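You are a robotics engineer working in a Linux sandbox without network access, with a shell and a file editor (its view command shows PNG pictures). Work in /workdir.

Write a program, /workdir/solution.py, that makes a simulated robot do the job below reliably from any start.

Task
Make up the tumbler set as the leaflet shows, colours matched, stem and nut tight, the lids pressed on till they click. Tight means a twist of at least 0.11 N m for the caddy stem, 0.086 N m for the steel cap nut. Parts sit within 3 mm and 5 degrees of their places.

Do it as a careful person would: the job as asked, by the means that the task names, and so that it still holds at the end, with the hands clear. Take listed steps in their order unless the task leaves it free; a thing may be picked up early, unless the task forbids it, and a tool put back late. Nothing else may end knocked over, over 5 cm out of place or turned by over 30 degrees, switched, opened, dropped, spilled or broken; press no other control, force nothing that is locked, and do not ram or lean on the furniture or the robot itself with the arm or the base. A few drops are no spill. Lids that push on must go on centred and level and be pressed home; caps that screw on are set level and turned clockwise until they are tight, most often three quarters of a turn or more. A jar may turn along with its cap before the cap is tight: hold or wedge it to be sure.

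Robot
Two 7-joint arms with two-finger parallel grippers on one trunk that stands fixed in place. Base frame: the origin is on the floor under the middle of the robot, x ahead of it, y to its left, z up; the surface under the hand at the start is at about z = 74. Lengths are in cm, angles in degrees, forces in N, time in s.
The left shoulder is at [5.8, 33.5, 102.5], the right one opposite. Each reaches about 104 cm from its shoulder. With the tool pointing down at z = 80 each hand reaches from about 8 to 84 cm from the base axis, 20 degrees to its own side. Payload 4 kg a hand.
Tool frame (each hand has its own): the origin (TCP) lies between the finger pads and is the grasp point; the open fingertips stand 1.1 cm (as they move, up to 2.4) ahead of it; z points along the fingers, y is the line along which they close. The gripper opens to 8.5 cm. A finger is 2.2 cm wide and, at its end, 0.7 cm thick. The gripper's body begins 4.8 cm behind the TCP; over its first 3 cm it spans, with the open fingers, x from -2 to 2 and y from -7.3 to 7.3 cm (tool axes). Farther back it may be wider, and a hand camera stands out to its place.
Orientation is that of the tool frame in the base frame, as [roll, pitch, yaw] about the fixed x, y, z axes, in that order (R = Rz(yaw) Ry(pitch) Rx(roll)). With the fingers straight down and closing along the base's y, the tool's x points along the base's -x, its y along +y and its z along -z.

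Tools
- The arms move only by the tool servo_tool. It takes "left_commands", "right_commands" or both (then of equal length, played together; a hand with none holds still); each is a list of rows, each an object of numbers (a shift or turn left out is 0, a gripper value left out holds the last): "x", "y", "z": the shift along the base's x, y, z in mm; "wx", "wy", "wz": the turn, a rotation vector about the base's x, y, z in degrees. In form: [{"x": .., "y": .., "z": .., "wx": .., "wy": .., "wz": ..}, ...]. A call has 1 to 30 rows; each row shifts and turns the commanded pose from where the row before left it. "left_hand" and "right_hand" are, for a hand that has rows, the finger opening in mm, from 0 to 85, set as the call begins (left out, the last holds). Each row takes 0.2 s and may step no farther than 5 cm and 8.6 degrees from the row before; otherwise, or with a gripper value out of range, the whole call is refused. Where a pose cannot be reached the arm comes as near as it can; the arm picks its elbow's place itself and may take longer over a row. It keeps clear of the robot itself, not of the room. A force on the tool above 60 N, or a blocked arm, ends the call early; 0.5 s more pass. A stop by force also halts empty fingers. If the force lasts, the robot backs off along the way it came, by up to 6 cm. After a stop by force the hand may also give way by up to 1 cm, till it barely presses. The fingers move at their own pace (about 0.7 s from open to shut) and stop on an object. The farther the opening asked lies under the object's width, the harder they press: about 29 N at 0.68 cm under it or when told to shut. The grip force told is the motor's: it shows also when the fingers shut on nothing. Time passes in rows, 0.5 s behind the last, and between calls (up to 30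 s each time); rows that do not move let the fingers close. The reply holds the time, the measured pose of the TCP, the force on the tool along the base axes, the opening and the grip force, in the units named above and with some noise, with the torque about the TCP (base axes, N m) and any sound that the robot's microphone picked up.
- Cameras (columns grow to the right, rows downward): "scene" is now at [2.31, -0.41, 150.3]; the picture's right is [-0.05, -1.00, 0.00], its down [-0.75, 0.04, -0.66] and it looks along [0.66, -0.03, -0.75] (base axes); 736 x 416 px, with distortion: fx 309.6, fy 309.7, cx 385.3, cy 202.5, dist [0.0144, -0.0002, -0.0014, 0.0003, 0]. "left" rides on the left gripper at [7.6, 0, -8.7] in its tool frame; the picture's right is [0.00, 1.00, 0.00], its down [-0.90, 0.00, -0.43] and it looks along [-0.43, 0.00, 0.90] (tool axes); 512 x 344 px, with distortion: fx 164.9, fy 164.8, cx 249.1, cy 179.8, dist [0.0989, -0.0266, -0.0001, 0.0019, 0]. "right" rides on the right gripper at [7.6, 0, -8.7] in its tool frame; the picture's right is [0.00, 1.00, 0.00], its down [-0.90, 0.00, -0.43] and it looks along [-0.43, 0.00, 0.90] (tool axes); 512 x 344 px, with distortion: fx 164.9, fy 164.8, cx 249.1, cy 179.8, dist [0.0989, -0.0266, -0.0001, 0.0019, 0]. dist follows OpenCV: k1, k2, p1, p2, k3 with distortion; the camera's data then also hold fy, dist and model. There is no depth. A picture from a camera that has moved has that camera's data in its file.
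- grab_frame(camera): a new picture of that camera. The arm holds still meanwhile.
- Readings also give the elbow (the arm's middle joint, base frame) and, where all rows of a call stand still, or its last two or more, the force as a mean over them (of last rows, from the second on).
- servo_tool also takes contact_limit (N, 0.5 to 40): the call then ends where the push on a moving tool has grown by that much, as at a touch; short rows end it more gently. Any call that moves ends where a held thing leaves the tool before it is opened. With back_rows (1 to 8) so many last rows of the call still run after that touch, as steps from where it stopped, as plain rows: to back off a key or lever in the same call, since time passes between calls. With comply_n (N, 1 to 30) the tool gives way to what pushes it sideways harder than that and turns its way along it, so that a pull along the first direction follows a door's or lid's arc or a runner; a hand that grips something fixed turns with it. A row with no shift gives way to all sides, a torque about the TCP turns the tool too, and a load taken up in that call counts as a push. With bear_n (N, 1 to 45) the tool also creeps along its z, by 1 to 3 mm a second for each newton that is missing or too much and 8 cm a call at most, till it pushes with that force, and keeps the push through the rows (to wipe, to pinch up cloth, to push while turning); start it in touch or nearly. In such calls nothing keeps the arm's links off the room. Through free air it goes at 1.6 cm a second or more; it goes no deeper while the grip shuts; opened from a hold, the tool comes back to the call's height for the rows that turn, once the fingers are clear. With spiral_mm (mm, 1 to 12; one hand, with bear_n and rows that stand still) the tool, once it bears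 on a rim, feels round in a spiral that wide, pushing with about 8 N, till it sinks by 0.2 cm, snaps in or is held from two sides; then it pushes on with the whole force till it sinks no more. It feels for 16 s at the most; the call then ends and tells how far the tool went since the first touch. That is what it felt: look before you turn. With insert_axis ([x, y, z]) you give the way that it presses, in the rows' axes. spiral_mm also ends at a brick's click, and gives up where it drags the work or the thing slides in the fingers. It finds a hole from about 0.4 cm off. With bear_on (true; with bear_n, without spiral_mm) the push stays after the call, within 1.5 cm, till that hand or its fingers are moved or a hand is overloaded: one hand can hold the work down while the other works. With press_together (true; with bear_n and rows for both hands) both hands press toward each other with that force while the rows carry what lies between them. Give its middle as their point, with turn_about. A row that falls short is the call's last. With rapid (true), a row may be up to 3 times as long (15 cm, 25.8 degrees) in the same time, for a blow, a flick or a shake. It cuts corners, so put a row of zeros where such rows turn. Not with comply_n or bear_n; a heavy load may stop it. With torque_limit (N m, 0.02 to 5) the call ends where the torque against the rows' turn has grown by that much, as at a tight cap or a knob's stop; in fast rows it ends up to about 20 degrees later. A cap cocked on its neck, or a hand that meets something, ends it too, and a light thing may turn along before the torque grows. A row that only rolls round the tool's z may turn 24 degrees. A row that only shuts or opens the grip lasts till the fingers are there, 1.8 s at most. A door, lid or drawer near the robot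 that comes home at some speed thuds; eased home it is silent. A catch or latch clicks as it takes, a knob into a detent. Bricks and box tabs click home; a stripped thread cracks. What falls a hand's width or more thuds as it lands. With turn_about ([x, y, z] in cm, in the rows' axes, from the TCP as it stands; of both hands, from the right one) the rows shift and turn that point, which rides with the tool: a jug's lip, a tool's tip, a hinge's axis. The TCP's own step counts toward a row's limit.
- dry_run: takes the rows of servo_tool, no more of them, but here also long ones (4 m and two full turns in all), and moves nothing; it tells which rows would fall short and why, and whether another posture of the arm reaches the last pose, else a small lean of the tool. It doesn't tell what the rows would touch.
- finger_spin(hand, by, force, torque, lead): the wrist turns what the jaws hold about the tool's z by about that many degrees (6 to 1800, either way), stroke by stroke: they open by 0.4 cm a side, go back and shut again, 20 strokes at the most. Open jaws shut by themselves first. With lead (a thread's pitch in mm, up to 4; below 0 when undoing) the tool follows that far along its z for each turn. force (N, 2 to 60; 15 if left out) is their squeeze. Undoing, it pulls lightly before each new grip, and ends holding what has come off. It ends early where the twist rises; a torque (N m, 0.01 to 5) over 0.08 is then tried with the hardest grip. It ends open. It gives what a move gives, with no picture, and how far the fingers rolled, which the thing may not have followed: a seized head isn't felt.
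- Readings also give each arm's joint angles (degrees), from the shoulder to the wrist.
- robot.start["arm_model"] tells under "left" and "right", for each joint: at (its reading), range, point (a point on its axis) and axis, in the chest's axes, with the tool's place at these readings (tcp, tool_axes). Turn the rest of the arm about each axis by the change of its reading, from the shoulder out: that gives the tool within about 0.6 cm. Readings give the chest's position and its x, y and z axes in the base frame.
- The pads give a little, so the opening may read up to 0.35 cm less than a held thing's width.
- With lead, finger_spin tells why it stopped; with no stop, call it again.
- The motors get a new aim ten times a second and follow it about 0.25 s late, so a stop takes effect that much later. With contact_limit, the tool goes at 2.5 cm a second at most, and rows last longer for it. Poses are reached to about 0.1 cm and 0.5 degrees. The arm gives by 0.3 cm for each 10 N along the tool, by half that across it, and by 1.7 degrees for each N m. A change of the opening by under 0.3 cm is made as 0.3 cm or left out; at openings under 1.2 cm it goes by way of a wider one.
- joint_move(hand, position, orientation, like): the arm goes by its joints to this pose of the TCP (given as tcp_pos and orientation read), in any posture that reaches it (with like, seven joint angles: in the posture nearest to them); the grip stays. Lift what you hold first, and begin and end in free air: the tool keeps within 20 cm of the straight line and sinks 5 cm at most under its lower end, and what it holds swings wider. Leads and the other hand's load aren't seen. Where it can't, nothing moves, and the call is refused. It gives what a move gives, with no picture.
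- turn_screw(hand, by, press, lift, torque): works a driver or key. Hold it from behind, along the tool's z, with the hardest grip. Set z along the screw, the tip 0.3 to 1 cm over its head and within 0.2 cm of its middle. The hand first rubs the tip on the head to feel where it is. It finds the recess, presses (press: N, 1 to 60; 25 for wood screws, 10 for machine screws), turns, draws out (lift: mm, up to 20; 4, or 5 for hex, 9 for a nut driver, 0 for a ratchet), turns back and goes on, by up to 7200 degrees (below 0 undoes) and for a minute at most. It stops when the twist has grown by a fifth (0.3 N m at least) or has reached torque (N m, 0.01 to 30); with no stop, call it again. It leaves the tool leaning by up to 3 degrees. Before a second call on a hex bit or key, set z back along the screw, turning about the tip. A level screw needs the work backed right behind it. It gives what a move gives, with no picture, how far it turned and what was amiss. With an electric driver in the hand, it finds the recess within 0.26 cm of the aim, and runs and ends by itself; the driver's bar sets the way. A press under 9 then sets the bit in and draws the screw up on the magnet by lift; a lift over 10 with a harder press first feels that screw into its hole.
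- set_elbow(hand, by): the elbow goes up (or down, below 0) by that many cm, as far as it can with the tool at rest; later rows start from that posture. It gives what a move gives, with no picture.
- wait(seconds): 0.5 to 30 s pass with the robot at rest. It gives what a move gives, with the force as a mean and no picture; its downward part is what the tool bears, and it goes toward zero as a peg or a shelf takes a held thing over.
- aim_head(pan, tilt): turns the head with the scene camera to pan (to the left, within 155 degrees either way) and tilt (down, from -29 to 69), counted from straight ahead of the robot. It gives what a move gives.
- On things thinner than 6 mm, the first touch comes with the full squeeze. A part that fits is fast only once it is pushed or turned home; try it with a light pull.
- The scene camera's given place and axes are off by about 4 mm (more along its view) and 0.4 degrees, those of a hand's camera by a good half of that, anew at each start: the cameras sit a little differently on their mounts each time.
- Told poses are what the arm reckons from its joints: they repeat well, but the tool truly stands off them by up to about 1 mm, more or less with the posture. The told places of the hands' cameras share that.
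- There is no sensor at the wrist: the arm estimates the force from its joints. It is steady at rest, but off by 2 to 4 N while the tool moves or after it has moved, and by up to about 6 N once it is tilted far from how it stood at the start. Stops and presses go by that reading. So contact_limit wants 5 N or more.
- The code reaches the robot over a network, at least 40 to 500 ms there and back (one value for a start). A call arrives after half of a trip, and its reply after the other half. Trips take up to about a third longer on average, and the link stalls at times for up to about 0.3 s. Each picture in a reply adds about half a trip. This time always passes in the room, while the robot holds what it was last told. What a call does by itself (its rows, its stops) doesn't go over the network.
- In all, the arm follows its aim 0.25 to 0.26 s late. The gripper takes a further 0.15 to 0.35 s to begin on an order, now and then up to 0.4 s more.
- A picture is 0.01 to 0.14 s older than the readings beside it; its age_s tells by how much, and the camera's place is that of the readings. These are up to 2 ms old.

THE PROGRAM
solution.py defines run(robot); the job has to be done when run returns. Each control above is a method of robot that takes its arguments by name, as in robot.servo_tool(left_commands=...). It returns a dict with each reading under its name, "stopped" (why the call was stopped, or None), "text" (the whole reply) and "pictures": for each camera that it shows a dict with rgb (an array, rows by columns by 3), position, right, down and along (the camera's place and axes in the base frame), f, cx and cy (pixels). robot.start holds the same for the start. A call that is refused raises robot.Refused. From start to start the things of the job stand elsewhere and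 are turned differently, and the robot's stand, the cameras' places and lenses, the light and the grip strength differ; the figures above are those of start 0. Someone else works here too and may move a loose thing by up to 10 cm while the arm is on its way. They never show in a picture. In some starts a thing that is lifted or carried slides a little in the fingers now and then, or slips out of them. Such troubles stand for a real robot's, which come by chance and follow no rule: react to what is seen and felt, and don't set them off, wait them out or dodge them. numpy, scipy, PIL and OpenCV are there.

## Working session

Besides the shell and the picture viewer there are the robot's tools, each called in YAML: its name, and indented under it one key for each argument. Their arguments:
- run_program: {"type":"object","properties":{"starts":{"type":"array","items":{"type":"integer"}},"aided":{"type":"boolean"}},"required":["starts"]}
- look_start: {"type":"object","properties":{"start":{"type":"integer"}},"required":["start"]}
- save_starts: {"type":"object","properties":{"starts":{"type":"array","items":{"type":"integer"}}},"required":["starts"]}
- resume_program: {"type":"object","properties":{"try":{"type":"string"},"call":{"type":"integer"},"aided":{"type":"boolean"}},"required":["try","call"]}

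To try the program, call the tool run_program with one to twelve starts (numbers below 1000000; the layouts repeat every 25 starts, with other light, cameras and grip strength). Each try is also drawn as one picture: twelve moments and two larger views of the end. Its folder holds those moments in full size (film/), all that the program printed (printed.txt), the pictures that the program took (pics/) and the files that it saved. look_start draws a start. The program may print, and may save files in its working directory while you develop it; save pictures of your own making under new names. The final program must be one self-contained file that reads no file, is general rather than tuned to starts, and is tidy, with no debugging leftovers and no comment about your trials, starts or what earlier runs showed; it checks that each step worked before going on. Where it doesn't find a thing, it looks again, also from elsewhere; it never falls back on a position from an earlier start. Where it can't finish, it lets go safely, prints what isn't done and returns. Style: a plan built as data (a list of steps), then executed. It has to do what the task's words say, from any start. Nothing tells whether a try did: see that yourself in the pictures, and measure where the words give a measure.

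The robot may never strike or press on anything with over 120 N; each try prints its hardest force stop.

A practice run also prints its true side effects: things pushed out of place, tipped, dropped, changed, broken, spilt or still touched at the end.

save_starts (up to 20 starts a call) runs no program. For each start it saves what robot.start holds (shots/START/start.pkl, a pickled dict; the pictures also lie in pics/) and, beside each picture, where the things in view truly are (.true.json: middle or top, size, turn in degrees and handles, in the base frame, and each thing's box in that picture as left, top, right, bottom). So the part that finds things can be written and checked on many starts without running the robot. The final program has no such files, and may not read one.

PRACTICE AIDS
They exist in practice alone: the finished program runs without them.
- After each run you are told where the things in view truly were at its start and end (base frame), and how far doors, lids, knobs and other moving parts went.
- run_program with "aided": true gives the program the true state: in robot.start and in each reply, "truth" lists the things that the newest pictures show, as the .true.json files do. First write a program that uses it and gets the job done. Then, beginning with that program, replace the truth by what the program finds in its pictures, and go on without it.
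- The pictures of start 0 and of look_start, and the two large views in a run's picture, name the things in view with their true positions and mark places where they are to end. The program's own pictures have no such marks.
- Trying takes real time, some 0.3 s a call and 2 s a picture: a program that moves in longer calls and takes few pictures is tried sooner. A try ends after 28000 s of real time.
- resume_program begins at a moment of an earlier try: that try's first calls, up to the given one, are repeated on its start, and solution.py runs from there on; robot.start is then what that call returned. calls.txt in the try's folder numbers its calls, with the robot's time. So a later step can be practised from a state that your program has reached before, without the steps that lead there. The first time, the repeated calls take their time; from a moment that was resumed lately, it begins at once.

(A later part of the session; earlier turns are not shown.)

```bash
cd /workdir; sed -n 330,620p src/60_job.py
```

```text
        for choices in sides:
            if self.way(arm, choices, 0):
                self.go(arm, choices)
                if arm.width < OPEN - 0.3:
                    arm.jaws(OPEN)
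                views.append(arm.look())
        return arm, views

    def tell_ends(self, arm, part, views):
        """Make sure which end of a cup is open, if need be by looking along it, and put its pose right."""
        others = self.bench.things(part)
        for along in sorted((part.pose.axis, -part.pose.axis), key=lambda along: along[0]):
            if abs(top_is_open(views, part, others)) < 0.05:
                choices = self.viewpoints(arm, part.middle + along * part.shape.height / 2, bearing_of(along), 6)
                if choices:
                    self.go(arm, choices)
                    views.append(arm.look())
        LOG("   ends", round(top_is_open(views, part, others), 2), len(views), low=True)
        if top_is_open(views, part, others) < 0:
            part.pose = measure_anyhow(views, part, [part.flipped], others).pose

    def study(self, part, place):
        """Look at a place from several sides and measure the part there, however it lies; returns whether it is there."""
        guess = Pose(place)
        for _ in range(2):
            arm, views = self.look_round(place, 6 if part.kind == "nut" else max(part.shape.height + 3, 8))
            if not views:
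                return False
            fit = self.bench.measure_fallen(views, part, place, guess)
            guess, middle = fit.pose, replace(part, pose=fit.pose).middle
            LOG("study", part.name, place, fit.pose.place(UP * part.shape.height / 2), fit.pose.axis, round(fit.support, 2), fit.points, len(views), low=True)
            if not fit.good or flat(middle - place) < 3.5:
                break
            place = np.r_[middle[:2], place[2]]
        if not (fit.good and fit.support > 0.55 and self.bench.room().admits(replace(part, pose=fit.pose), views)):
            return False
        part.pose, part.studied = fit.pose, True
        if part.kind in CUPS:
            self.tell_ends(arm, part, views)
        elif part.kind == "grip" and fit.pose.tilt > 90:
            part.pose = part.flipped
        return True

    def find(self, part, seat=None):
        """Look for a part that has no pose: on its seat if it was last seen over that, then wherever its colour shows.

        The nut shows badly on its seat; whether it is there is felt when it is gripped for screwing.
        """
        bench, tried = self.bench, []
        if seat is not None and part.last_seen is not None and flat(part.last_seen - seat) < 2:
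            if part.kind == "nut":
                part.pose = Pose(seat + UP * FITTINGS[part.kind].proud)
            if part.pose or self.study(part, seat):
                return
        for view in self.lookouts(part):
            bench.note_moves(view)
            for place in bench.likely_places(view, part):
                if part.pose is None and all(flat(place - other) > 3 for other in tried):
                    tried.append(place)
                    self.study(part, place)
            if part.pose:
                return

    def find_caddy_again(self):
        bench = self.bench
        view = self.look_down(self.arm_for(bench.caddy.pose.pos), bench.caddy.pose.pos[1])
        if not bench.caddy_sighted(view):
            before, found = bench.caddy.pose, find_caddy(view)
            bench.caddy.move_to(found.pose if found else before)
            if not bench.caddy_sighted(view):
                bench.caddy.move_to(before)
                raise Trouble("the caddy is not to be found")

    # -- picking up and putting down

    def reachable(self, arm, part, stances, width, place, rise, roll):
        """Those of the stances at which a hand can take or leave a part on a place, as (merit, stance), the best first."""
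        stacked = [other for other in self.bench.parts if other.pose and flat(other.pose.pos - place) < 1.0]
        return reaches(self.bench.room(part, *stacked), arm, stances, width, rise,
                       place + UP * min(FITTINGS[part.kind].top, rise), roll)

    def takings(self, arm, part, hold, pose, roll=USUAL_ROLL):
        """The reachable stances, all round its axis, that get a hold on a part at a pose."""
        level = turn(UP * bearing_of(pose.axis)) @ turn([0, pose.tilt, 0])
        stances = [Stance.of(Pose(pose.pos, level @ turn(UP * spin)) @ hold.inverse()) for spin in range(0, 360, 10)]
        return self.reachable(arm, part, stances, opening(replace(part, studied=part.studied and pose is part.pose)),
                              pose.pos, LIFT, roll)

    def leavings(self, arm, part, hold, place, rise, tilt=0.0, roll=USUAL_ROLL):
        """The reachable stances in which a held part touches down on a place."""
        stances = [Stance.holding(hold, part.shape.resting(place, azimuth, tilt), azimuth) for azimuth in range(0, 360, 10)]
        return self.reachable(arm, part, stances, FITTINGS[part.kind].diameter + SLACK, place, rise, roll)

    def landings(self, arm, part, hold, side):
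        """The free spots on which a hand can set a part down on one of its sides, each with its tilt and the stances.

        A part that is laid down does not point away from the robot, so that it can be stood up from there.
        """
        def lies_well(stance):
            lying = part.shape.resting(spot + UP, bearing_of((stance.pose @ hold).axis), 90)
            return lying.axis[0] < 0.35 and room.part_gap(replace(part, pose=lying)) > 0.95

        room, tilts = self.bench.room(part), landing_tilts(part, hold, side)
        spots = self.free_spots(part, min(part.shape.height / 2, 4.5) if side == "side" else 0) if tilts else []
        for tilt, spot in product(tilts, spots[:20] + spots[20::6]):
            stances = [stance for _, stance in self.leavings(arm, part, hold, spot + 0.3 * UP, HOVER, tilt)
                       if side != "side" or lies_well(stance)]
            if len(stances) > 1:
                yield spot, tilt, stances

    def free_spots(self, part, reach):
        """Level places with room for a part, or for a thing of some reach, those handiest for both arms first."""
        bench, room, reach = self.bench, self.bench.room(part), max(reach, part.shape.radius, 2.0)
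        spots = grid(np.arange(52.0, 76, 2), bench.caddy.pose.pos[1] + np.arange(-44.0, 45, 2), [0])
        spots[:, 2] = room.floor(spots)
        level = np.all([room.floor(spots + (reach + 1.5) * spoke) == spots[:, 2] for spoke in ring(12)], axis=0)
        tall = room.points[room.points[:, 2] > TRAY_RIM + 0.1]
        return sorted((spot for spot in spots[level & (spots[:, 2] <= TRAY_FLOOR)]
                       if flat(tall - spot).min() > reach + 2.5 and flat(room.points - spot).min() > reach + 1.5),
                      key=lambda spot: max(flat(spot - arm.chain.shoulder) for arm in self.arms))

    def can_carry(self, arm, part, hold, take, leave):
        hand = Hand(arm.chain, FITTINGS[part.kind].diameter, part, hold)
        return self.bench.room(part).route(hand, take.raised(LIFT), leave) is not None

    def choose_grasp(self, part, pose, goal, rise):
        """The arm, the usual hold and its stances that take a part from a pose to `rise` above a place; or None."""
        fitting, choices = FITTINGS[part.kind], []
        for arm in self.arms:
            for rank, hold in enumerate(map(fitting.hold, fitting.leans)):
                leaving = self.leavings(arm, part, hold, goal, rise)
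                taking = leaving and self.takings(arm, part, hold, pose, arm.chain.roll(leaving[0][1]))
                if len(taking) > 1 and len(leaving) > 1:
                    choices.append((0.12 * rank - taking[1][0] - leaving[1][0], arm, hold, taking, leaving[0][1]))
        for _, arm, hold, taking, leave in sorted(choices, key=lambda choice: choice[0])[:4]:
            if self.can_carry(arm, part, hold, taking[0][1], leave.raised(rise)):
                return arm, hold, [stance for _, stance in taking]
        return None

    def best_taking(self, arm, part, holds):
        """The first of a few of these holds that a hand can get on a part, as (merit, arm, hold, stances); or None."""
        for worth, hold in holds[::len(holds) // 5 + 1]:
            taking = self.takings(arm, part, hold, part.pose)
            if taking:
                return worth + taking[0][0] - abs(taking[0][1].lean) / 90, arm, hold, [stance for _, stance in taking]
        return None

    def choose_detour(self, part):
        """The arm, any hold and its stances that take a part to a free spot, if possible to stand there; or None."""
        fitting = FITTINGS[part.kind]
        usual, odd = [[(-lean / 80, fitting.hold(lean))] for lean in (0, 10, 20, 30)], list(fitting.odd_holds(part))
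        for groups, side in [(usual, "foot")] + [(odd, side) for side in SIDES]:
            groups = [[(worth, hold) for worth, hold in holds
                       if any(clears(part, hold, tilt) for tilt in landing_tilts(part, hold, side))] for holds in groups]
            choices = filter(None, (self.best_taking(arm, part, holds) for holds in groups for arm in self.arms))
            for _, arm, hold, stances in sorted(choices, key=lambda choice: -choice[0])[:12]:
                ends = (leavings[0].raised(HOVER) for *_, leavings in islice(self.landings(arm, part, hold, side), 2))
                if any(self.can_carry(arm, part, hold, stances[0], end) for end in ends):
                    return arm, hold, stances
        return None

    def sight_before_taking(self, arm, part):
        """Measure a part from just above it; returns whether it is still at its place. If it is in doubt, it is lost."""
        bench, view, before = self.bench, arm.look(), part.pose
        bench.note_moves(view, part)
        if part.studied:
            freedom = Freedom((0.2, 0.2, 0.05, 1, 1, 1), pivot=UP * part.shape.height / 2)
            fit = measure([view], part, before, freedom, bench.things(part))
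            part.pose, seen = fit.pose if fit.good else before, fit.support > 0.3 or fit.points < 20
        elif part.kind == "straw":
            fit = measure([view], part, before, Freedom((1, 1, 0.001, 2, 2, 0.001)), bench.things(part), 0.5)
            part.pose, seen = fit.pose, fit.good
        else:
            support = bench.sighted(view, part) or bench.sighted(view, part, 11.0, 0.75)
            seen = support > (0 if part.kind == "nut" or flat(part.pose.pos - before.pos) > 1.0 else 0.5)
        LOG("sight", part.name, part.pose.pos - before.pos, round(part.pose.tilt, 1), round(locals().get("support") or locals().get("fit", Fit(0, 0, 0)).support, 2), low=flat(part.pose.pos - before.pos) > 0.6 or not seen)
        if not seen:
            part.lose()
        return seen and flat(part.pose.pos - before.pos) < 1.0

    def grip(self, arm, part, stance):
        """Come down to a stance and shut the jaws on a part."""
        fitting = FITTINGS[part.kind]
        arm.jaws(opening(part))
        arm.glide(stance.raised(0.5), 0.6, contact_limit=10)
        if arm.pose.pos[2] > stance.pos[2] + 0.9:
            part.lose()
            raise Trouble(f"the fingers met something on their way to the {part.name}")
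        arm.settle(stance)
        arm.jaws(0)
        LOG("grip", part.name, arm.side, stance.values, arm.width, arm.read("grasp_force"), low=part.studied)
        if not fitting.diameter - fitting.give - 0.45 < arm.width < fitting.diameter + 0.3:
            part.lose()
            raise Trouble(f"the jaws missed the {part.name}")

    def grip_crosswise(self, arm, part, hold, stance):
        """Grip a part anew at right angles, which centres it between the pads both ways; returns the new stance."""
        part.pose = stance.pose @ hold
        arm.jaws(opening(part))
        arm.rise(LIFT)
        stances = [other for _, other in self.takings(arm, part, hold, part.pose, arm.read("joint angles")[6])]
        stances.sort(key=lambda other: abs(other.pose.rot[:, 1] @ stance.pose.rot[:, 1]) // 0.25)
        stance = self.go(arm, stances, LIFT)
        self.grip(arm, part, stance)
        return stance

    def pick(self, part, arm, hold, stances):
        """Take a part from one of the stances and lift it, unless it turns out to have been moved."""
        fitting, before = FITTINGS[part.kind], part.pose
        self.set_jaws(arm, (OPEN, opening(part)), stances[0].raised(LIFT))
        stance = self.go(arm, stances, LIFT)
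        if not self.sight_before_taking(arm, part):
            return
        stance = arm.near_turn(Stance.of(part.pose @ before.inverse() @ stance.pose))
        spread = (0.2, 0.03, 0.2, 0.3, 2.0) if part.studied else (0.3, 0.03, 0.001, 0.001, 0.001)
        self.grip(arm, part, stance)
        if part.kind == "nut" and abs(lean_of(hold)) < 1:
            jaws, stance = stance.pose.rot[:, 1], self.grip_crosswise(arm, part, hold, stance)
            spread = (0.03 + 0.3 * abs(jaws @ stance.pose.rot[:, 1]), 0.03, 0.001, 0.001, 0.001)
        part.squash = min(1.0, (arm.width + 0.1) / fitting.diameter) if fitting.give else 1.0
        arm.load, arm.hold, arm.held_width, part.turned = part, arm.pose.inverse() @ stance.pose @ hold, arm.width, 0.0
        arm.hold.pos[1] = 0.0
        fit = self.measure_load(arm, arm.look(), spread, slid=part.studied)
        if part.studied and fit.support < 0.28 and fit.points >= 40:
            self.let_go(arm, None, opening(part))
            raise Trouble(f"the {part.name} is not between the pads as it should be")
        arm.play(stance.line_to(stance.raised(1.0), 0.3) + stance.raised(1.0).line_to(stance.raised(LIFT), 0.6))

    def take(self, part, goal, rise, shifted):
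        """Pick a part up, if possible so that it can go straight to the goal.

        If it is hemmed in, pick up a neighbour that is not among those `shifted` already.
        """
        choice = self.choose_grasp(part, part.pose, goal, rise) or self.choose_detour(part)
        if choice:
            return self.pick(part, *choice)
        for other in sorted(self.bench.loose(part, *shifted), key=lambda other: flat(other.middle - part.middle)):
            if other.kind in FITTINGS and not other.shape.slender and flat(other.middle - part.middle) < ELBOW_ROOM - 2:
                choice = self.choose_detour(other)
                if choice:
                    return self.pick(other, *choice)
        part.lose()
        raise Trouble(f"neither hand can take the {part.name}")

    def can_deliver(self, arm, goal, rise):
        """Whether a hand holds its part in a way that is fit for putting it in, and can get to the goal with it."""
        part, leans = arm.load, FITTINGS[arm.load.kind].leans
        return (min(leans) - 14 < lean_of(arm.hold) < max(leans) + 8
                and self.way(arm, [stance for _, stance in self.leavings(arm, part, arm.hold, goal, rise)], rise))

    def fetch(self, part, goal, rise):
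        """Get a part into a hand that can take it to the goal and return that arm; None if it turns out to be there."""
        shifted = []
        for _ in range(20):
            arm = next((arm for arm in self.arms if arm.load), None)
            if arm and arm.load is not part:
                shifted.append(arm.load)
                self.put_down(arm, lambda spot: part.pose is None or flat(spot - part.middle) > ELBOW_ROOM)
            elif arm and self.can_deliver(arm, goal, rise):
                return arm
            elif arm:
                self.put_down(arm, lambda spot: self.choose_grasp(part, Pose(spot), goal, rise))
            elif part.pose is None:
                self.find(part, goal)
                if part.pose is None:
                    raise Trouble(f"the {part.name} is not to be found")
            elif self.bench.lost():
                other = self.bench.lost()[0]
                self.find(other)
                other.last_seen = None
            elif np.linalg.norm(part.pose.pos - goal - UP * FITTINGS[part.kind].proud) < 0.4 and part.pose.tilt < 4:
                return None
            else:
                self.take(part, goal, rise, shifted)
        raise Trouble(f"the {part.name} does not get into a hand")

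    def measure_load(self, arm, view, spread=(0.1, 0.03, 0.1, 0.3, 1.0), slid=False):
        """Measure how the held part sits between the pads: along them, across them, in height and in tilt.

        If it may have `slid`, it is also looked for farther from where it sat.
        """
        part, tool = arm.load, view.hand[0]
        across = tool.rot[:, 1]
        axes = np.array([np.cross(across, part.pose.axis), across, part.pose.axis]).T
        freedom = Freedom(spread + (0.001,), axes, UP * part.pose.local(tool.pos)[2])
        others = self.bench.things(part, self.bench.caddy)
        fit = measure([view], part, part.pose, freedom, others)
        LOG("load", part.name, round(fit.support, 2), fit.points, (fit.pose.pos - part.pose.pos) @ axes, round(fit.pose.tilt, 2), low=np.linalg.norm(fit.pose.pos - part.pose.pos) > 0.25 or not fit.good)
        if slid:
            slides = grid(steps(0.9, 0.15), [0], np.arange(-1.5, 0.7, 0.15), [0], steps(16, 1), [0])
            start = best_match([view], part, part.pose, slides, freedom, others)[0]
```

```bash
cd /workdir; sed -n 620,900p src/60_job.py; cat dev/tail_run.py dev/e_slip.py dev/br2.sh dev/lg.sh dev/show.py dev/lib.py dev/ed.py
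```

```text
            start = best_match([view], part, part.pose, slides, freedom, others)[0]
            far = measure([view], part, start, replace(freedom, spread=(0.3, 0.03, 0.3, 0.3, 3, 0.001)), others)
            LOG("  far", round(far.support, 2), far.points, (far.pose.pos - part.pose.pos) @ axes, round(far.pose.tilt, 2), low=far.support > fit.support + 0.15)
            fit = far if far.support > max(fit.support + 0.2, 0.55) and far.points >= 50 else fit
        if fit.good:
            part.pose, arm.hold = fit.pose, tool.inverse() @ fit.pose
        return fit

    def let_go(self, arm, foot, width=None):
        """Open the jaws and leave the part standing on a place; without one, it has to be found again."""
        part, arm.load = arm.load, None
        part.lose()
        if foot is not None:
            part.pose = Pose(foot)
        arm.jaws(width or opening(part))

    def put_down(self, arm, suits=lambda spot: True):
        """Set the held part down on a free spot, if possible upright and on one that suits."""
        part = arm.load
        landings = (landing for side in SIDES for fussy in (True, False)
                    for landing in self.landings(arm, part, arm.hold, side) if not fussy or suits(landing[0]))
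        spot, tilt, stances = next((landing for landing in landings if self.way(arm, landing[2], HOVER)), [None] * 3)
        if spot is None:
            raise Trouble(f"there is no place to set the {part.name} down")
        azimuth = self.go(arm, stances, HOVER).azimuth
        self.measure_load(arm, arm.look(), slid=True)
        stance = Stance.holding(arm.hold, part.shape.resting(spot, azimuth, tilt), azimuth)
        LOG("put down", part.name, spot, round(tilt), stance.values, low=True)
        arm.settle(stance.raised(HOVER), 0.15)
        arm.glide(stance.raised(-0.8), 0.1, contact_limit=5)
        part.pose = arm.pose @ arm.hold
        self.let_go(arm, np.r_[part.pose.pos[:2], spot[2]] if abs(tilt) < 30 and part.kind != "nut" else None)
        arm.rise(LIFT)

    # -- fitting

    def fitted(self, kind, well):
        """The part of a kind that is fitted at a well, or in the middle if that is None."""
        caddy = self.bench.caddy
        middle = caddy.pose.pos if well is None else caddy.pose.place(WELLS[well])
        return next((part for part in caddy.parts if part.kind == kind and flat(part.pose.pos - middle) < 2), None)

    def seat(self, kind, well):
        """Where the foot of a part is to end."""
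        fitting, caddy = FITTINGS[kind], self.bench.caddy
        if fitting.base in SNUG:
            base = self.fitted(fitting.base, well)
            middle = base.pose.place(UP * (fitting.seat + fitting.depth - FITTINGS[base.kind].seat))
        else:
            middle = caddy.pose.pos if well is None else caddy.pose.place(WELLS[well])
        return np.r_[middle[:2], CADDY_TOP + fitting.seat]

    def part_for(self, kind, well):
        """The loose part that belongs at a well; of the straws, one that is in hand or astray, else the leftmost."""
        bench = self.bench
        if kind != "straw":
            return bench.part(kind, None if well is None else bench.caddy.colours[well])
        straws = [straw for straw in bench.of_kind(kind) if straw not in bench.caddy.parts]
        return max(straws, key=lambda straw: (any(arm.load is straw for arm in self.arms),
                                              straw.studied or straw in bench.lost(),
                                              straw.pose.pos[1] if straw.pose else -math.inf))

    def measure_fitted(self, view, part, spread):
        """Measure a fitted part near its pose; returns whether it shows there."""
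        freedom = Freedom((spread, spread, spread, 0.5, 0.5, 0.001))
        fit = measure([view], part, part.pose, freedom, self.bench.things(part), search=spread)
        LOG("fitted", part.name, fit.pose.pos - part.pose.pos, round(fit.pose.tilt, 1), round(fit.support, 2), fit.points, low=fit.support < 0.55 or np.linalg.norm(fit.pose.pos - part.pose.pos) > 0.25)
        if fit.good:
            part.pose = fit.pose
        return fit.good

    def line_up(self, arm, well, azimuth, miss):
        """Measure the held part and its seat, and hold it just over that seat, off by `miss`."""
        part, fitting, view = arm.load, FITTINGS[arm.load.kind], arm.look()
        base = fitting.base and self.fitted(fitting.base, well)
        self.measure_load(arm, view, slid=True)
        if fitting.base in CUPS and self.bench.knocked_out(view, base):
            raise Trouble(f"the {base.name} has left its seat")
        if not self.bench.caddy_sighted(view):
            raise Trouble("the caddy is not where it was")
        if fitting.base in SNUG:
            self.measure_fitted(view, base, 0.08)
        seated = Stance.holding(arm.hold, Pose(self.seat(part.kind, well) + turn(UP * azimuth)[:, :2] @ miss), azimuth)
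        arm.settle(seated.raised(fitting.depth + 0.4))
        return seated

    def lower(self, arm, seated):
        """Lower the held part onto its seat; returns whether it went in, and if not, lifts it again.

        The grip has so little play on the rod that it may have to feel for it. A cup that has begun to go in and
        binds is pushed on, since it would take a boot along if it were lifted. A part that meets nothing has missed.
        """
        def short():
            return arm.pose.pos[2] - seated.pos[2] - fitting.proud

        part, fitting = arm.load, FITTINGS[arm.load.kind]
        entered = seated.raised(max(fitting.depth - 1.0, fitting.proud - 0.5))
        if not arm.glide(entered, 0.15, contact_limit=6)["stopped"] and fitting.depth > 1.5:
            arm.glide(seated.raised(-0.4), 0.4, contact_limit=6)
        if part.kind == "grip" and short() > 0.8:
            arm.stay(2, bear_n=8, spiral_mm=8, insert_axis=[0, 0, -1])
        for force in CUP_PRESSES if part.kind in CUPS else ():
            if 0.25 < short() < fitting.depth - 0.22:
                LOG("push on", part.name, round(short(), 2), force, low=True)
                arm.stay(8, bear_n=force, insert_axis=[0, 0, -1])
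        LOG("lower", part.name, round(short(), 2), low=not -0.2 < short() < 0.2)
        if -0.3 < short() < min((fitting.depth - fitting.proud) / 2, 0.8):
            return True
        arm.rise(fitting.depth - fitting.proud - short() + HOVER)
        return False

    def insert(self, arm, well, rise):
        """Take the held part to its seat, leave it there, and see that it is in."""
        part = arm.load
        leaving = self.leavings(arm, part, arm.hold, self.seat(part.kind, well), rise, roll=arm.read("joint angles")[6])
        azimuth = self.go(arm, [stance for _, stance in leaving], rise).azimuth
        if not any(self.lower(arm, self.line_up(arm, well, azimuth, miss)) for miss in MISSES):
            self.put_down(arm)
            raise Trouble(f"the {part.name} does not go in")
        self.let_go(arm, self.seat(part.kind, well) + UP * FITTINGS[part.kind].proud)
        arm.rise(3.0)
        if part.kind != "nut" and not self.measure_fitted(arm.look(), part, 0.15):
            part.lose()
            raise Trouble(f"the {part.name} is not in its seat")

    def fit(self, kind, well=None):
        """Bring a part to its seat; if the part that it goes into has been knocked out, that one first."""
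        part, rise, base = self.part_for(kind, well), FITTINGS[kind].depth + HOVER, FITTINGS[kind].base
        if base and not self.fitted(base, well):
            self.fit(base, well)
        arm = self.fetch(part, self.seat(kind, well), rise)
        if arm:
            self.insert(arm, well, rise)
        self.bench.caddy.parts.append(part)

    def press_lid(self, well):
        """Press on the middle of a lid with the fingertips until it clicks."""
        lid = self.fitted("lid", well)
        arm = self.nearest_arm(lid.pose.pos)
        top = lid.pose.place(UP * lid.shape.height)
        stances = [Stance.aimed(top, tip_reach(PRESSING_WIDTH), azimuth, lean)
                   for lean in (0, 8, 16) for azimuth in range(0, 360, 10)]
        stances = [stance.shifted(-1.1 * np.sign(stance.lean) * stance.pose.rot[:, 0]) for stance in stances]
        room = self.bench.room(lid, self.fitted("tumbler", well))
        found = reaches(room, arm, stances, PRESSING_WIDTH, 2.0, top, arm.read("joint angles")[6])
        arm.jaws(PRESSING_WIDTH)
        stance = self.go(arm, [entry[1] for entry in sorted(found, key=lambda entry: 0.04 * entry[1].lean - entry[0])], 2.0)
        self.check_caddy(arm)
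        stance = stance.shifted(lid.pose.place(UP * lid.shape.height) - top)
        arm.settle(stance.raised(0.6), 0.15)
        arm.glide(stance.raised(-0.5), 0.15, contact_limit=5)
        short = arm.pose.pos[2] - stance.pos[2]
        for force in LID_PRESSES if abs(short) < 0.4 else ():
            if lid.clicked:
                break
            lid.clicked = "snap" in arm.stay(4, bear_n=force, insert_axis=[0, 0, -1])["text"]
            LOG("press", lid.name, round(short, 2), force, arm.read("force"), lid.clicked, low=lid.clicked)
        arm.rise(3.0)
        if not lid.clicked:
            raise Trouble(f"the {lid.name} does not click")

    # -- screwing

    def regrip(self, arm, part):
        """Wind the open hand back, and take the part on the caddy's middle again, upright and pressing on it."""
        def stance(rise):
            foot = self.bench.caddy.pose.pos + UP * (fitting.seat + rise)
            return Stance.holding(fitting.hold(0), Pose(foot), arm.stance.azimuth)

        fitting = FITTINGS[part.kind]
        arm.glide(stance(1.1 + fitting.proud))
        arm.spin(150 + arm.chain.outward * arm.read("joint angles")[6])
        self.check_caddy(arm)
        arm.settle(stance(0.1))
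        arm.spin(-8)
        arm.jaws(0)
        if arm.width < fitting.diameter - 0.5:
            self.bench.caddy.parts.remove(part)
            part.pose = part.last_seen = None
        if abs(arm.width - fitting.diameter) > 0.3:
            arm.jaws(fitting.diameter + SLACK)
            raise Trouble(f"the {part.name} is not on its thread")
        arm.stay(3, bear_n=SCREW_PRESS)

    def stroke(self, arm, part):
        """Turn the held part clockwise, in short steps once the thread's free run is over, until something else gives.

        Returns how far the hand turned and what gave: "caddy" if that turned along, "grip" if the jaws slipped
        (at which the hand sinks faster than the thread), else None.
        """
        caddy, fitting, (pitch, free_run) = self.bench.caddy, FITTINGS[part.kind], THREADS[part.kind]
        yaw, turned, heights = caddy.pose.yaw, 0.0, [arm.pose.pos[2]]
        while turned < STROKE - SHORT_STEP:
            step = np.clip(free_run - part.turned, SHORT_STEP, min(LONG_STEP, STROKE - turned))
            azimuth = arm.stance.azimuth
            arm.spin(-step, bear_n=SCREW_PRESS, torque_limit=0.5)
            step_made = max((azimuth - arm.stance.azimuth + 10) % 360 - 10, 5)
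            turned, part.turned = turned + step_made, part.turned + step_made
            heights = (heights[-5:] if step == SHORT_STEP else heights[-1:]) + [arm.pose.pos[2] + pitch * turned / 360]
            proud = max(fitting.proud - pitch * part.turned / 360, 0)
            part.pose = Pose(caddy.pose.pos + UP * (fitting.seat + proud))
            self.check_caddy(arm)
            LOG("   turned", round(part.turned), round(heights[0] - heights[-1], 2), round(wrap(yaw - caddy.pose.yaw), 1), arm.read("wrist_torque")[2], arm.width, arm.read("grasp_force"))
            if wrap(yaw - caddy.pose.yaw) > 4:
                return turned, "caddy"
            if heights[0] - heights[-1] > (0.1 if step == SHORT_STEP else 0.2):
                return turned, "grip"
        return turned, None

    def screw_down(self, kind):
        """Turn a part on its thread until it is tight.

        The wrist's torque reading is too rough to tell. But it takes about twice the asked twist to make the
        pressed-down caddy turn along, or to make the hardest grip slip; a slip counts once it comes again at once.
        """
        if not self.fitted(kind, None):
            self.fit(kind)
        part, fitting, slipped = self.fitted(kind, None), FITTINGS[kind], False
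        if part.pose.pos[0] > WORKING_X + 4:
            self.draw_caddy_near(self.nearest_arm(part.pose.pos))
        stances = [Stance.holding(fitting.hold(0), Pose(part.pose.pos), azimuth) for azimuth in range(0, 360, 30)]
        arm = max(self.arms, key=lambda arm: min(arm.chain.ease(stances[0].raised(3)), 2)
                  - flat(arm.pose.pos - part.pose.pos) / 100)
        arm.jaws(fitting.diameter + SLACK)
        if flat(arm.pose.pos - part.pose.pos) > 2:
            self.go(arm, sorted(stances, key=lambda stance: abs(arm.chain.roll(stance))), LIFT)
        for _ in range(16):
            self.regrip(arm, part)
            turned, gave = self.stroke(arm, part)
            arm.jaws(fitting.diameter + SLACK)
            arm.rise(1.0)
            LOG("stroke", kind, round(part.turned), gave, low=gave)
            if gave == "caddy" or gave and slipped and turned < 7 * SHORT_STEP:
                break
            slipped = gave == "grip"
        else:
            raise Trouble(f"the {kind} does not get tight")
        arm.rise(3.0)
        if part.turned < THREADS[kind][1]:
            raise Trouble(f"the {kind} binds before it is down on its seat")
        part.pose = Pose(self.seat(kind, None))

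    # -- getting clear

    def back_off(self):
        """Let go of anything that is not a load, and lift the hands clear; high if it is not known where a thing is."""
        for arm in self.arms:
            arm.aim = arm.pose
            if not arm.load and arm.read("grasp_force") > 5 and arm.width > 0.2:
                arm.jaws(min(arm.width + SLACK, OPEN))
            if self.bench.room(arm.load).gap(arm.hand, arm.stance) < 1.5 and arm.chain.ease(arm.stance.raised(3)) > 0:
                arm.rise(3.0)
            roll = arm.read("joint angles")[6]
            unwound = replace(arm.stance, azimuth=arm.stance.azimuth + arm.chain.outward * math.copysign(30, roll))
            if abs(roll) > 168 and self.bench.room(arm.load).gap(arm.hand, unwound) > 1.0:
                arm.glide(unwound)
            rise = CLEAR_HEIGHT - arm.pose.pos[2]
            if (self.bench.lost() or self.bench.caddy.missed) and rise > 1:
                self.go(arm, [Stance.of(arm.aim).raised(share * rise) for share in (1, 0.7, 0.4, 0)])

    def recover(self):
        """Get ready to try a step again."""
        self.back_off()
        if self.bench.caddy.missed:
            self.find_caddy_again()

    def withdraw(self):
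        """Set down whatever a hand still holds, and take both hands aside."""
        for arm in self.arms:
            if arm.load:
                self.put_down(arm)
        for arm in self.arms:
            self.park(arm)

# ---------------- dev helpers -----------------
import pickle, time, io, os
np.set_printoptions(precision=2, suppress=True, linewidth=200)
_LOG = open('log.txt', 'a'); _print = print; ROBOT = [object()]; Link.n = 0; CLOCK = [0]
def LOG(*a, low=False):
    _print('!' if low else ' ', Link.n, round(CLOCK[0]), *a, file=_LOG, flush=True)
def print(*a):
    LOG('PRINT', *a, low=True); _print(Link.n, *[str(x)[:150] for x in a])
_call = Link.call
def _logged(self, control, **k):
    r = _call(self, control, **k); Link.n += 1; CLOCK[0] = r.get('clock', CLOCK[0])
    if control != 'grab_frame':
        h = k.get('hand') or ('left' if 'left_commands' in k else 'right')
        extra = [l for l in r['text'].split('\n') if not l.startswith(('clock', 'left_', 'right_', 'chest', 'head', 'truth')) and 'joints allow' not in l]
        opts = {a: b for a, b in k.items() if not a.endswith('commands') and a not in ('hand', 'like', 'position', 'orientation')}
        txt = '|'.join(extra).replace('; the commanded pose now lies on the row\'s line, as far along as the tool got', '').replace('the force on the tool changed by as much as was asked', 'touch')[:170]
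        LOG('    .', control[:5], h[0], opts or '', r[h + '_tcp_pos'], 'F', r[h + '_force'], 'w', r[h + '_width'], r[h + '_grasp_force'], txt, low=bool(txt) and not txt.endswith(('touch', 'snap')))
    return r
Link.call = _logged
KINDS = ('Job', 'Bench', 'Arm', 'Link', 'Chain', 'Pose', 'Part', 'Caddy', 'Stance', 'View', 'Band')
class _P(pickle.Pickler):
    def persistent_id(self, o):
        if o is ROBOT[0]: return 'robot'
        if isinstance(o, type) and globals().get(o.__name__) is o and o.__name__ in KINDS: return o.__name__
class _U(pickle.Unpickler):
    def persistent_load(self, n): return ROBOT[0] if n == 'robot' else globals()[n]
def dump(o, name):
    with open(name, 'wb') as f: _P(f).dump(o)
def undump(name):
    with open(name, 'rb') as f: return _U(f).load()
def checkpoint(job, tag):
    job.link.readings.pop('pictures', None); job.n = Link.n; dump(job, f'ck_{tag}.pkl'); LOG('CHECKPOINT', tag)
def restore(robot, path):
    ROBOT[0] = robot; job = undump('/workdir/runs/' + path); Link.n = job.n; JOB[0] = job; return job
JOB = [None]; _look = Arm.look
def _saved_look(arm):
    v = _look(arm)
    dump(dict(pic=arm.link.readings['pictures'][arm.side], mount=arm.mount, balance=arm.balance, hand=v.hand, bench=JOB[0].bench, load=arm.load, hold=arm.hold, truth=arm.link.readings.get('truth')), f'v{Link.n:03d}.pkl')
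    return v
Arm.look = _saved_look
_carry_out = carry_out
def carry_out(job, step):
    JOB[0] = job; ROBOT[0] = job.link.robot; k = make_plan().index(step)
    checkpoint(job, f'{k:02d}'); LOG('STEP', k, step.aim, 'cpu', round(time.process_time()))
    return _carry_out(job, step)
def go_on(robot, path, last=99):
    job = restore(robot, path)
    for step in make_plan()[int(path[-6:-4]):last + 1]:
        if not carry_out(job, step): print('gave up'); break
    return job

_study = Job.study
def _logged_study(job, part, place):
    r = _study(job, part, place)
    for t in job.link.readings.get('truth') or []:
        if part.kind in t['name'] and (part.colour in t['name'] or part.colour not in COLOURS): LOG('   truth', t['centre'], t.get('tilt'), low=True)
    return r
Job.study = _logged_study
# dev only: lets chosen parts go at a random point of their real way
RND = [None]; VICTIMS = {}
_sweep = Arm.sweep
def _dropping_sweep(arm, corners):
    part = arm.load
    if part is None or not VICTIMS.get(part.name) or corners[0].line_to(corners[-1], 2.5).__len__() < 3: return _sweep(arm, corners)
    VICTIMS[part.name] -= 1
    stances = [s for a, b in zip(corners, corners[1:]) for s in a.line_to(b, 2.5)]
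    k = int(RND[0].integers(0, len(stances)))
    if k: _sweep(arm, [corners[0]] + stances[:k])
    arm.play(stances[k:k + 2], **{arm.side + '_hand': min(85.0, 10 * FITTINGS[part.kind].diameter + 8)})
    part.pose = arm.pose @ arm.hold; arm.load = None
    LOG('DROP', part.name, part.middle, f'{k}/{len(stances)}', low=True)
    part.lose(); arm.stay(4)
    raise Trouble(f'the {part.name} slipped out (on purpose)')
Arm.sweep = _dropping_sweep
_run = run
def run(robot):
    rnd = RND[0] = np.random.default_rng(SEED + int(100 * robot.start['left_tcp_pos'][0]))
    VICTIMS.update(pick_victims(rnd)); _run(robot)
#!/bin/bash
# usage: br2.sh RUN_startK [width] [lines]
grep '^!' /workdir/runs/$1/log.txt | grep -vE 'caddy [0-9]+ .* 0\.6[0-9]* [0-9]+$|press .* True|stroke .* grip|fitted (nut|.* lid) .* 0\.[5-9][0-9]* [0-9]+$' | cut -d' ' -f2,4- | sed -E "s/\{'name'.*'centre': (\[[^]]*\]).*'tilt': ([0-9]+).*/\1 \2/; s/\{'name'.*'centre': (\[[^]]*\]).*/\1/; s/  +/ /g; s/\[ /[/g; s/; the commanded pose is now the measured one//; s/approached as far as the arm can//; s/PRINT put the//" | uniq | cut -c1-${2:-130} | head -${3:-70}
#!/bin/bash
# usage: lg.sh RUN_startK first last [width]
awk -v a=$2 -v b=$3 '{n=($1=="!")?$2:$1} n>=a && n<=b' /workdir/runs/$1/log.txt | sed 's/     \. / /; s/  */ /g' | cut -c1-${4:-150}
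# usage: show.py out cols box(l,t,r,b) scale [raw] files...
import sys; sys.path.insert(0,'/workdir/dev')
from lib import *
out,cols,box,sc=sys.argv[1],int(sys.argv[2]),tuple(map(int,sys.argv[3].split(','))),int(sys.argv[4]); fs=sys.argv[5:]; raw=fs[0]=='raw'; ims=[]
for f in fs[raw:]:
    v,d=saved(f); th=d['bench'].things()
    im=draw(v,[] if raw else [(t,t.pose,[o for o in th if o is not t]) for t in th],sc,box); ImageDraw.Draw(im).text((3,3),f[-22:],fill=(255,255,0)); ims.append(im)
sheet(ims,out,cols)
import glob, json, pickle, sys, time
import numpy as np
from PIL import Image, ImageDraw
exec(''.join(open(f).read() for f in sorted(glob.glob('/workdir/src/[0-8]*.py'))),globals())
def LOG(*a,low=False):
    if VERBOSE[0]: print(*a)
VERBOSE=[0]
np.set_printoptions(precision=2,suppress=True,linewidth=170)
def pic(f):
    if f.endswith('.pkl'): return pickle.load(open(f,'rb'))
    p=json.load(open(f[:-4]+'.json')); p['rgb']=np.array(Image.open(f).convert('RGB')); return p
NOM=Pose(np.array([7.58,0,-8.7]),np.array([[0,1,0],[-0.9028,0,-0.43],[-0.43,0,0.9028]]).T)
def handview(f,mount=None,width=8.5):
    p=pic(f); v=View(p,mount); v.hand=(v.told@NOM.inverse(),width); return v
def truth(s):
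    th={}
    for c in ['scene','left','right']:
        for t in json.load(open(f'/workdir/shots/{s%25}/pics/000_{c}.true.json'))['things']:
            th[(t['name'],tuple(t['centre']))]=t
    out={}
    for (n,c),t in th.items():
        w=n.split(); k={'tumbler caddy':'caddy','steel straw':'straw','round caddy grip':'grip'}.get(n) or w[0]+' '+w[-1]
        out.setdefault(k,[]).append(np.array([c[0],c[1],t['foot_top_z'][0],t['yaw']]))
    return out
def draw(view,items,scale=3,box=None):
    im=Image.fromarray(view.image.astype(np.uint8)); im=im.resize((im.width*scale,im.height*scale),Image.BICUBIC); d=ImageDraw.Draw(im); allp=[]
    for thing,pose,others in items:
        _,px,_=view.edges(thing,pose,others); allp.append(px)
        for u,v in (px+.5)*scale: d.rectangle([u-.5,v-.5,u+.5,v+.5],fill=(255,0,0))
    if box=='auto':
        a=np.concatenate(allp)
        if not len(a): return im
        box=np.r_[a.min(0)-12,a.max(0)+12]
    return im.crop(tuple(int(b*scale) for b in box)) if box is not None else im
def sheet(ims,out,cols,cell=None):
    if cell: 
        ims=[m.resize((max(1,int(m.width*min(cell/m.width,cell/m.height))),max(1,int(m.height*min(cell/m.width,cell/m.height)))),Image.LANCZOS) for m in ims]
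    w=max(m.width for m in ims);h=max(m.height for m in ims); W=Image.new('RGB',(w*cols,h*((len(ims)+cols-1)//cols)))
    for i,m in enumerate(ims): W.paste(m,((i%cols)*w,(i//cols)*h))
    W.save(out)
KINDS = ('Room','Hand','Job', 'Bench', 'Arm', 'Link', 'Chain', 'Pose', 'Part', 'Caddy', 'Stance', 'View', 'Band')
class _U(pickle.Unpickler):
    def persistent_load(self, n): return None if n == 'robot' else globals()[n]
def undump(name): return _U(open(name,'rb')).load()
def saved(f):
    d=undump(f); v=View(d['pic'],d['mount'],d['hand'],d['balance']); return v,d

class _P(pickle.Pickler):
    def persistent_id(self, o):
        if isinstance(o, type) and globals().get(o.__name__) is o and o.__name__ in KINDS: return o.__name__
def dump(o, name):
    with open(name, 'wb') as f: _P(f).dump(o)
def sub(f, a, b):
    s=open(f).read(); assert s.count(a)==1, (f, a, s.count(a)); open(f,'w').write(s.replace(a,b))
def between(f, a, b, new):
    s=open(f).read(); i=s.index(a); j=s.index(b,i) if b else len(s); open(f,'w').write(s[:i]+new+s[j:])
H,V,A,R,B,J,P=['/workdir/src/'+n+'.py' for n in ('10_head','20_vision','30_arm','40_room','50_bench','60_job','70_plan')]
```

```bash
cd /workdir; cp -r src dev/src_043; ls runs | tail -12; for s in 12 20 22; do echo == $s; grep -A14 'DROP nut' runs/043_start$s/log.txt | grep '^!' | cut -c1-150 | head -5; ls runs/043_start$s | grep '^v' | tail -62 | head -12 | tr '\n' ' '; echo; done; grep -h "push on" runs/043_*/log.txt | head -20
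```

```text
041_start9
042_start3
043_start11
043_start12
043_start14
043_start18
043_start19
043_start20
043_start21
043_start22
043_start23
043_start24
== 12
! 338 598 DROP nut [58.49 -3.14 96.25] 21/24
! 339 600 PRINT set the cap nut on: the nut slipped out (on purpose)
v286.pkl v288.pkl v297.pkl v303.pkl v307.pkl v314.pkl v318.pkl v334.pkl v342.pkl v347.pkl v350.pkl v354.pkl 
== 20
! 294 565 DROP nut [59.16 -7.97 96.39] 17/20
! 295 567 PRINT set the cap nut on: the nut slipped out (on purpose)
! 304 582 PRINT screw the cap nut tight: the nut is not on its thread
v175.pkl v177.pkl v184.pkl v191.pkl v193.pkl v195.pkl v197.pkl v204.pkl v212.pkl v214.pkl v216.pkl v218.pkl 
== 22
! 279 484 DROP nut [ 57.34 -11.22  97.02] 15/18
! 280 486 PRINT set the cap nut on: the nut slipped out (on purpose)
! 287 497 PRINT screw the cap nut tight: the right hand does not get to its place
v073.pkl v076.pkl v080.pkl v085.pkl v090.pkl v094.pkl v099.pkl v103.pkl v109.pkl v111.pkl v113.pkl v120.pkl 
! 515 781 push on purple boot 0.63 12
! 587 1120 push on orange boot 0.67 12
! 787 1561 push on orange tumbler 1.45 12
! 532 883 push on green boot 0.53 12
! 521 849 push on purple boot 0.58 12
! 522 851 push on purple boot 0.28 20
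```

```bash
cd /workdir; ls runs/043_start12 | grep -v '^v\|^ck'; ls runs/043_start12/film; sed -n 283,326p src/20_vision.py
```

```text
calls.txt
film
film.png
log.txt
pics
printed.txt
solution.py
00_0s.png
01_33s.png
02_83s.png
03_119s.png
04_178s.png
05_288s.png
06_399s.png
07_626s.png
08_716s.png
09_843s.png
10_1028s.png
11_1138s.png


def find_caddy(view):
    """The caddy, or None."""
    wood = from_above(view, np.maximum(view.tint("wood"), view.tint("orange")), CADDY_TOP)
    pose, score = find_square(wood, square_outline([8.0, 8.0], 0.2), square_outline([10.0, 9.4], 0.2), CADDY_TOP,
                              steps(44, 2))
    if score < 0.4:
        return None
    caddy = Caddy(pose)
    near = steps(1.4, 0.2)
    pose = best_match([view], caddy, pose, grid(near, near, [0], [0], [0], steps(4, 2)))[0]
    caddy.pose = measure([view], caddy, pose, LYING_FLAT).pose
    return caddy


def ring_colours(view, caddy):
    """The colour of each well's ring: the four colours dealt out so that they suit the picture best."""
    shades = np.array([np.median(view.read(view.image, caddy.pose.place(well + 2.92 * ring(36))), axis=0)
                       for well in WELLS]) / view.balance
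    shades = np.log(shades / shades.mean(axis=1, keepdims=True))
    looks = {"purple": (0.2, -0.8, 0.6), "green": (-0.1, 0.7, -0.6), "orange": (0.7, 0.0, -0.7),
             "teal": (-0.8, 0.3, 0.5)}
    return max(permutations(COLOURS), key=lambda order: np.sum(shades * [looks[colour] for colour in order]))


def find_tray(view, caddy, outward):
    """The pose of the tray to the left (1) or right (-1) of the caddy, known by its thin wooden rim, or None."""
    red, _, blue = (view.smooth / view.balance).transpose(2, 0, 1)
    warmth = from_above(view, (red - blue) / (red + blue + 20), TRAY_RIM)
    lines = np.clip(cv2.morphologyEx(warmth, cv2.MORPH_TOPHAT, np.ones((5, 5))) / 0.1, 0, 1)
    lines *= from_above(view, view.unexplained([caddy]), TRAY_RIM) * (outward * (WORK_AREA[1] - caddy.pose.pos[1]) > 0)
    outside = np.concatenate([square_outline(TRAY_HALF + gap, 0.2) for gap in (-1.4, 1.4)])
    pose, score = find_square(lines.astype(np.float32), square_outline(TRAY_HALF, 0.2), outside, TRAY_RIM, steps(20, 1))
    return pose if score > 0.25 else None


def floor_at(places, trays):
    """The height of the tray or table under each place."""
    heights = np.full(len(places), TABLE)
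    for tray in trays:
        heights[np.all(abs(tray.local(places)[:, :2]) < TRAY_HALF, axis=1)] = TRAY_FLOOR
    return heights
```

```bash
cd /workdir; export OMP_NUM_THREADS=1; for s in 12 20 22; do echo == $s; grep -E 'DROP nut|PRINT|study|route' runs/043_start$s/log.txt | awk '/DROP nut/{f=1} f' | head -14 | cut -c1-150; ls runs/043_start$s | grep '^v' | awk -v s=$s '{n=substr($0,2,3)+0} (s==12&&n>338&&n<360)||(s==20&&n>294&&n<325)||(s==22&&n>279&&n<310)' | tr '\n' ' '; echo; done
```

```text
== 12
! 338 598 DROP nut [58.49 -3.14 96.25] 21/24
! 339 600 PRINT set the cap nut on: the nut slipped out (on purpose)
  339 600 route right [[58, -3, 98, 136, 1, 0], [63, -3, 100, 165, 12, 0]]
  342 603 route right [[63, -3, 100, 165, 12, 0], [62, -11, 92, 166, 22, 0], [63, -16, 81, 165, 30, 0]]
  347 611 route right [[63, -16, 81, 165, 30, 0], [65, -17, 82, 139, 12, 0], [65, -18, 84, 104, 15, 0], [66, -15, 81, 90, 15, 0]]
  350 617 route right [[66, -15, 81, 90, 15, 0], [65, -14, 83, 66, 4, 0], [65, -16, 81, -30, -15, 0]]
! 354 626 study nut [ 66.4  -16.4   75.25] [ 64.39 -15.07  75.53] [ 0.06  1.   -0.  ] 0.4 89 3
  358 636 route left [[42, 52, 104, -135, 0, 0], [63, 29, 100, -165, 12, 0]]
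  362 646 route right [[42, -52, 104, 135, 0, 0], [63, -29, 100, 165, 12, 0]]
  365 650 route right [[63, -29, 100, 165, 12, 0], [68, -24, 92, 174, 22, 0], [72, -20, 81, 180, 30, 0]]
  368 655 route right [[72, -20, 81, 180, 30, 0], [69, -18, 92, 139, 4, 0], [72, -24, 93, 110, 0, 0], [75, -23, 86, 75, -15, 0]]
  371 662 route right [[75, -23, 86, 75, -15, 0], [72, -19, 94, 79, -8, 0], [69, -16, 91, 27, -11, 0], [73, -18, 81, -45, -30, 0]]
! 375 672 study nut [ 75.6  -20.    75.25] [ 75.55 -18.15  75.6 ] [ 0.42  0.02 -0.91] 0.73 26 3
  375 672 route right [[73, -18, 81, -45, -30, 0], [70, -16, 89, -10, -12, 0], [65, -22, 89, 136, 0, 0], [71, -26, 81, 195, 30, 0]]
v342.pkl v347.pkl v350.pkl v354.pkl 
== 20
! 294 565 DROP nut [59.16 -7.97 96.39] 17/20
! 295 567 PRINT set the cap nut on: the nut slipped out (on purpose)
! 304 582 PRINT screw the cap nut tight: the nut is not on its thread
  305 584 route right [[58, -7, 99, -172, 0, 0], [63, -7, 100, -195, 12, 0]]
  308 588 route right [[63, -7, 100, 165, 12, 0], [67, -15, 92, 174, 22, 0], [71, -20, 81, 180, 30, 0]]
  312 596 route right [[71, -20, 81, 180, 30, 0], [72, -20, 86, 138, 11, 0], [74, -22, 86, 75, -15, 0]]
  315 603 route right [[74, -22, 86, 75, -15, 0], [77, -21, 92, 27, -7, 0], [70, -18, 91, -38, -15, 0], [74, -18, 81, -60, -15, 0]]
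! 319 613 study nut [ 74.8  -19.6   75.25] [ 76.12 -18.11  74.93] [0.08 1.   0.  ] 0.42 161 3
  319 613 route right [[74, -18, 81, -60, -15, 0], [71, -17, 89, -25, -5, 0], [66, -22, 90, 29, 0, 0], [64, -21, 89, 121, 0, 0], [69, -24, 81, 180, 30
  324 629 route right [[69, -24, 81, 180, 30, 0], [67, -26, 93, 145, 0, 0], [70, -29, 93, 120, 0, 0], [72, -27, 90, 102, 0, 0], [73, -27, 86, 90, -15,
  327 637 route right [[73, -27, 86, 90, -15, 0], [70, -23, 94, 94, -8, 0], [66, -21, 91, 42, -11, 0], [70, -22, 81, -30, -30, 0]]
! 333 650 study nut [ 72.8  -24.    75.25] [ 73.97 -22.08  75.54] [ 0. -0.  1.] 0.64 14 3
  337 662 route left [[42, 52, 104, -135, 0, 0], [63, 24, 100, -165, 12, 0]]
  340 668 route left [[63, 24, 100, -165, 12, 0], [57, 19, 92, -173, 14, 0], [55, 16, 81, -180, 15, 0]]
v299.pkl v308.pkl v312.pkl v315.pkl v319.pkl v324.pkl 
== 22
! 279 484 DROP nut [ 57.34 -11.22  97.02] 15/18
! 280 486 PRINT set the cap nut on: the nut slipped out (on purpose)
! 287 497 PRINT screw the cap nut tight: the right hand does not get to its place
! 296 507 PRINT screw the cap nut tight: the nut is not on its thread
  297 509 route right [[58, -10, 99, -161, 0, 0], [63, -10, 100, -195, 12, 0]]
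  301 514 route right [[63, -10, 100, 165, 12, 0], [66, -21, 92, 183, 22, 0], [69, -28, 81, 195, 30, 0]]
  306 523 route right [[69, -28, 81, -165, 30, 0], [71, -25, 91, -224, 7, 0], [73, -25, 91, -266, 0, 0], [73, -27, 86, -270, 0, 0]]
  309 530 route right [[73, -27, 86, 90, 0, 0], [75, -26, 92, 48, -7, 0], [70, -23, 92, 8, -19, 0], [70, -25, 81, -30, -30, 0]]
! 315 542 study nut [ 72.8  -27.2   75.25] [ 74.32 -25.5   75.53] [-0.27  0.96  0.  ] 0.72 64 3
  315 542 route right [[70, -25, 81, -30, -30, 0], [66, -24, 89, 2, -12, 0], [66, -21, 89, 83, 0, 0], [71, -22, 87, 116, 10, 0], [73, -23, 81, 180, 30
  320 556 route right [[73, -23, 81, 180, 30, 0], [72, -25, 87, 150, 16, 0], [75, -26, 86, 75, -15, 0]]
  323 563 route right [[75, -26, 86, 75, -15, 0], [72, -25, 93, 80, -15, 0], [69, -23, 92, 34, 0, 0], [71, -23, 88, 5, -13, 0], [73, -21, 81, -30, -30
! 327 574 study nut [ 76.   -23.2   75.25] [ 74.32 -23.25  75.53] [ 0.02 -1.   -0.  ] 0.7 132 3
  328 580 route right [[73, -21, 81, -30, -30, 0], [66, -23, 90, 45, 0, 0], [67, -26, 89, 111, 2, 0], [69, -24, 82, 174, 20, 0]]
v284.pkl v292.pkl v301.pkl v306.pkl v309.pkl 
```

```bash
cd /workdir/runs; export OMP_NUM_THREADS=1; python ../dev/show.py /tmp/a.png 1 0,30,512,230 3 raw 043_start12/v342.pkl 043_start20/v308.pkl 043_start22/v301.pkl
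```

```text
(no output)
```

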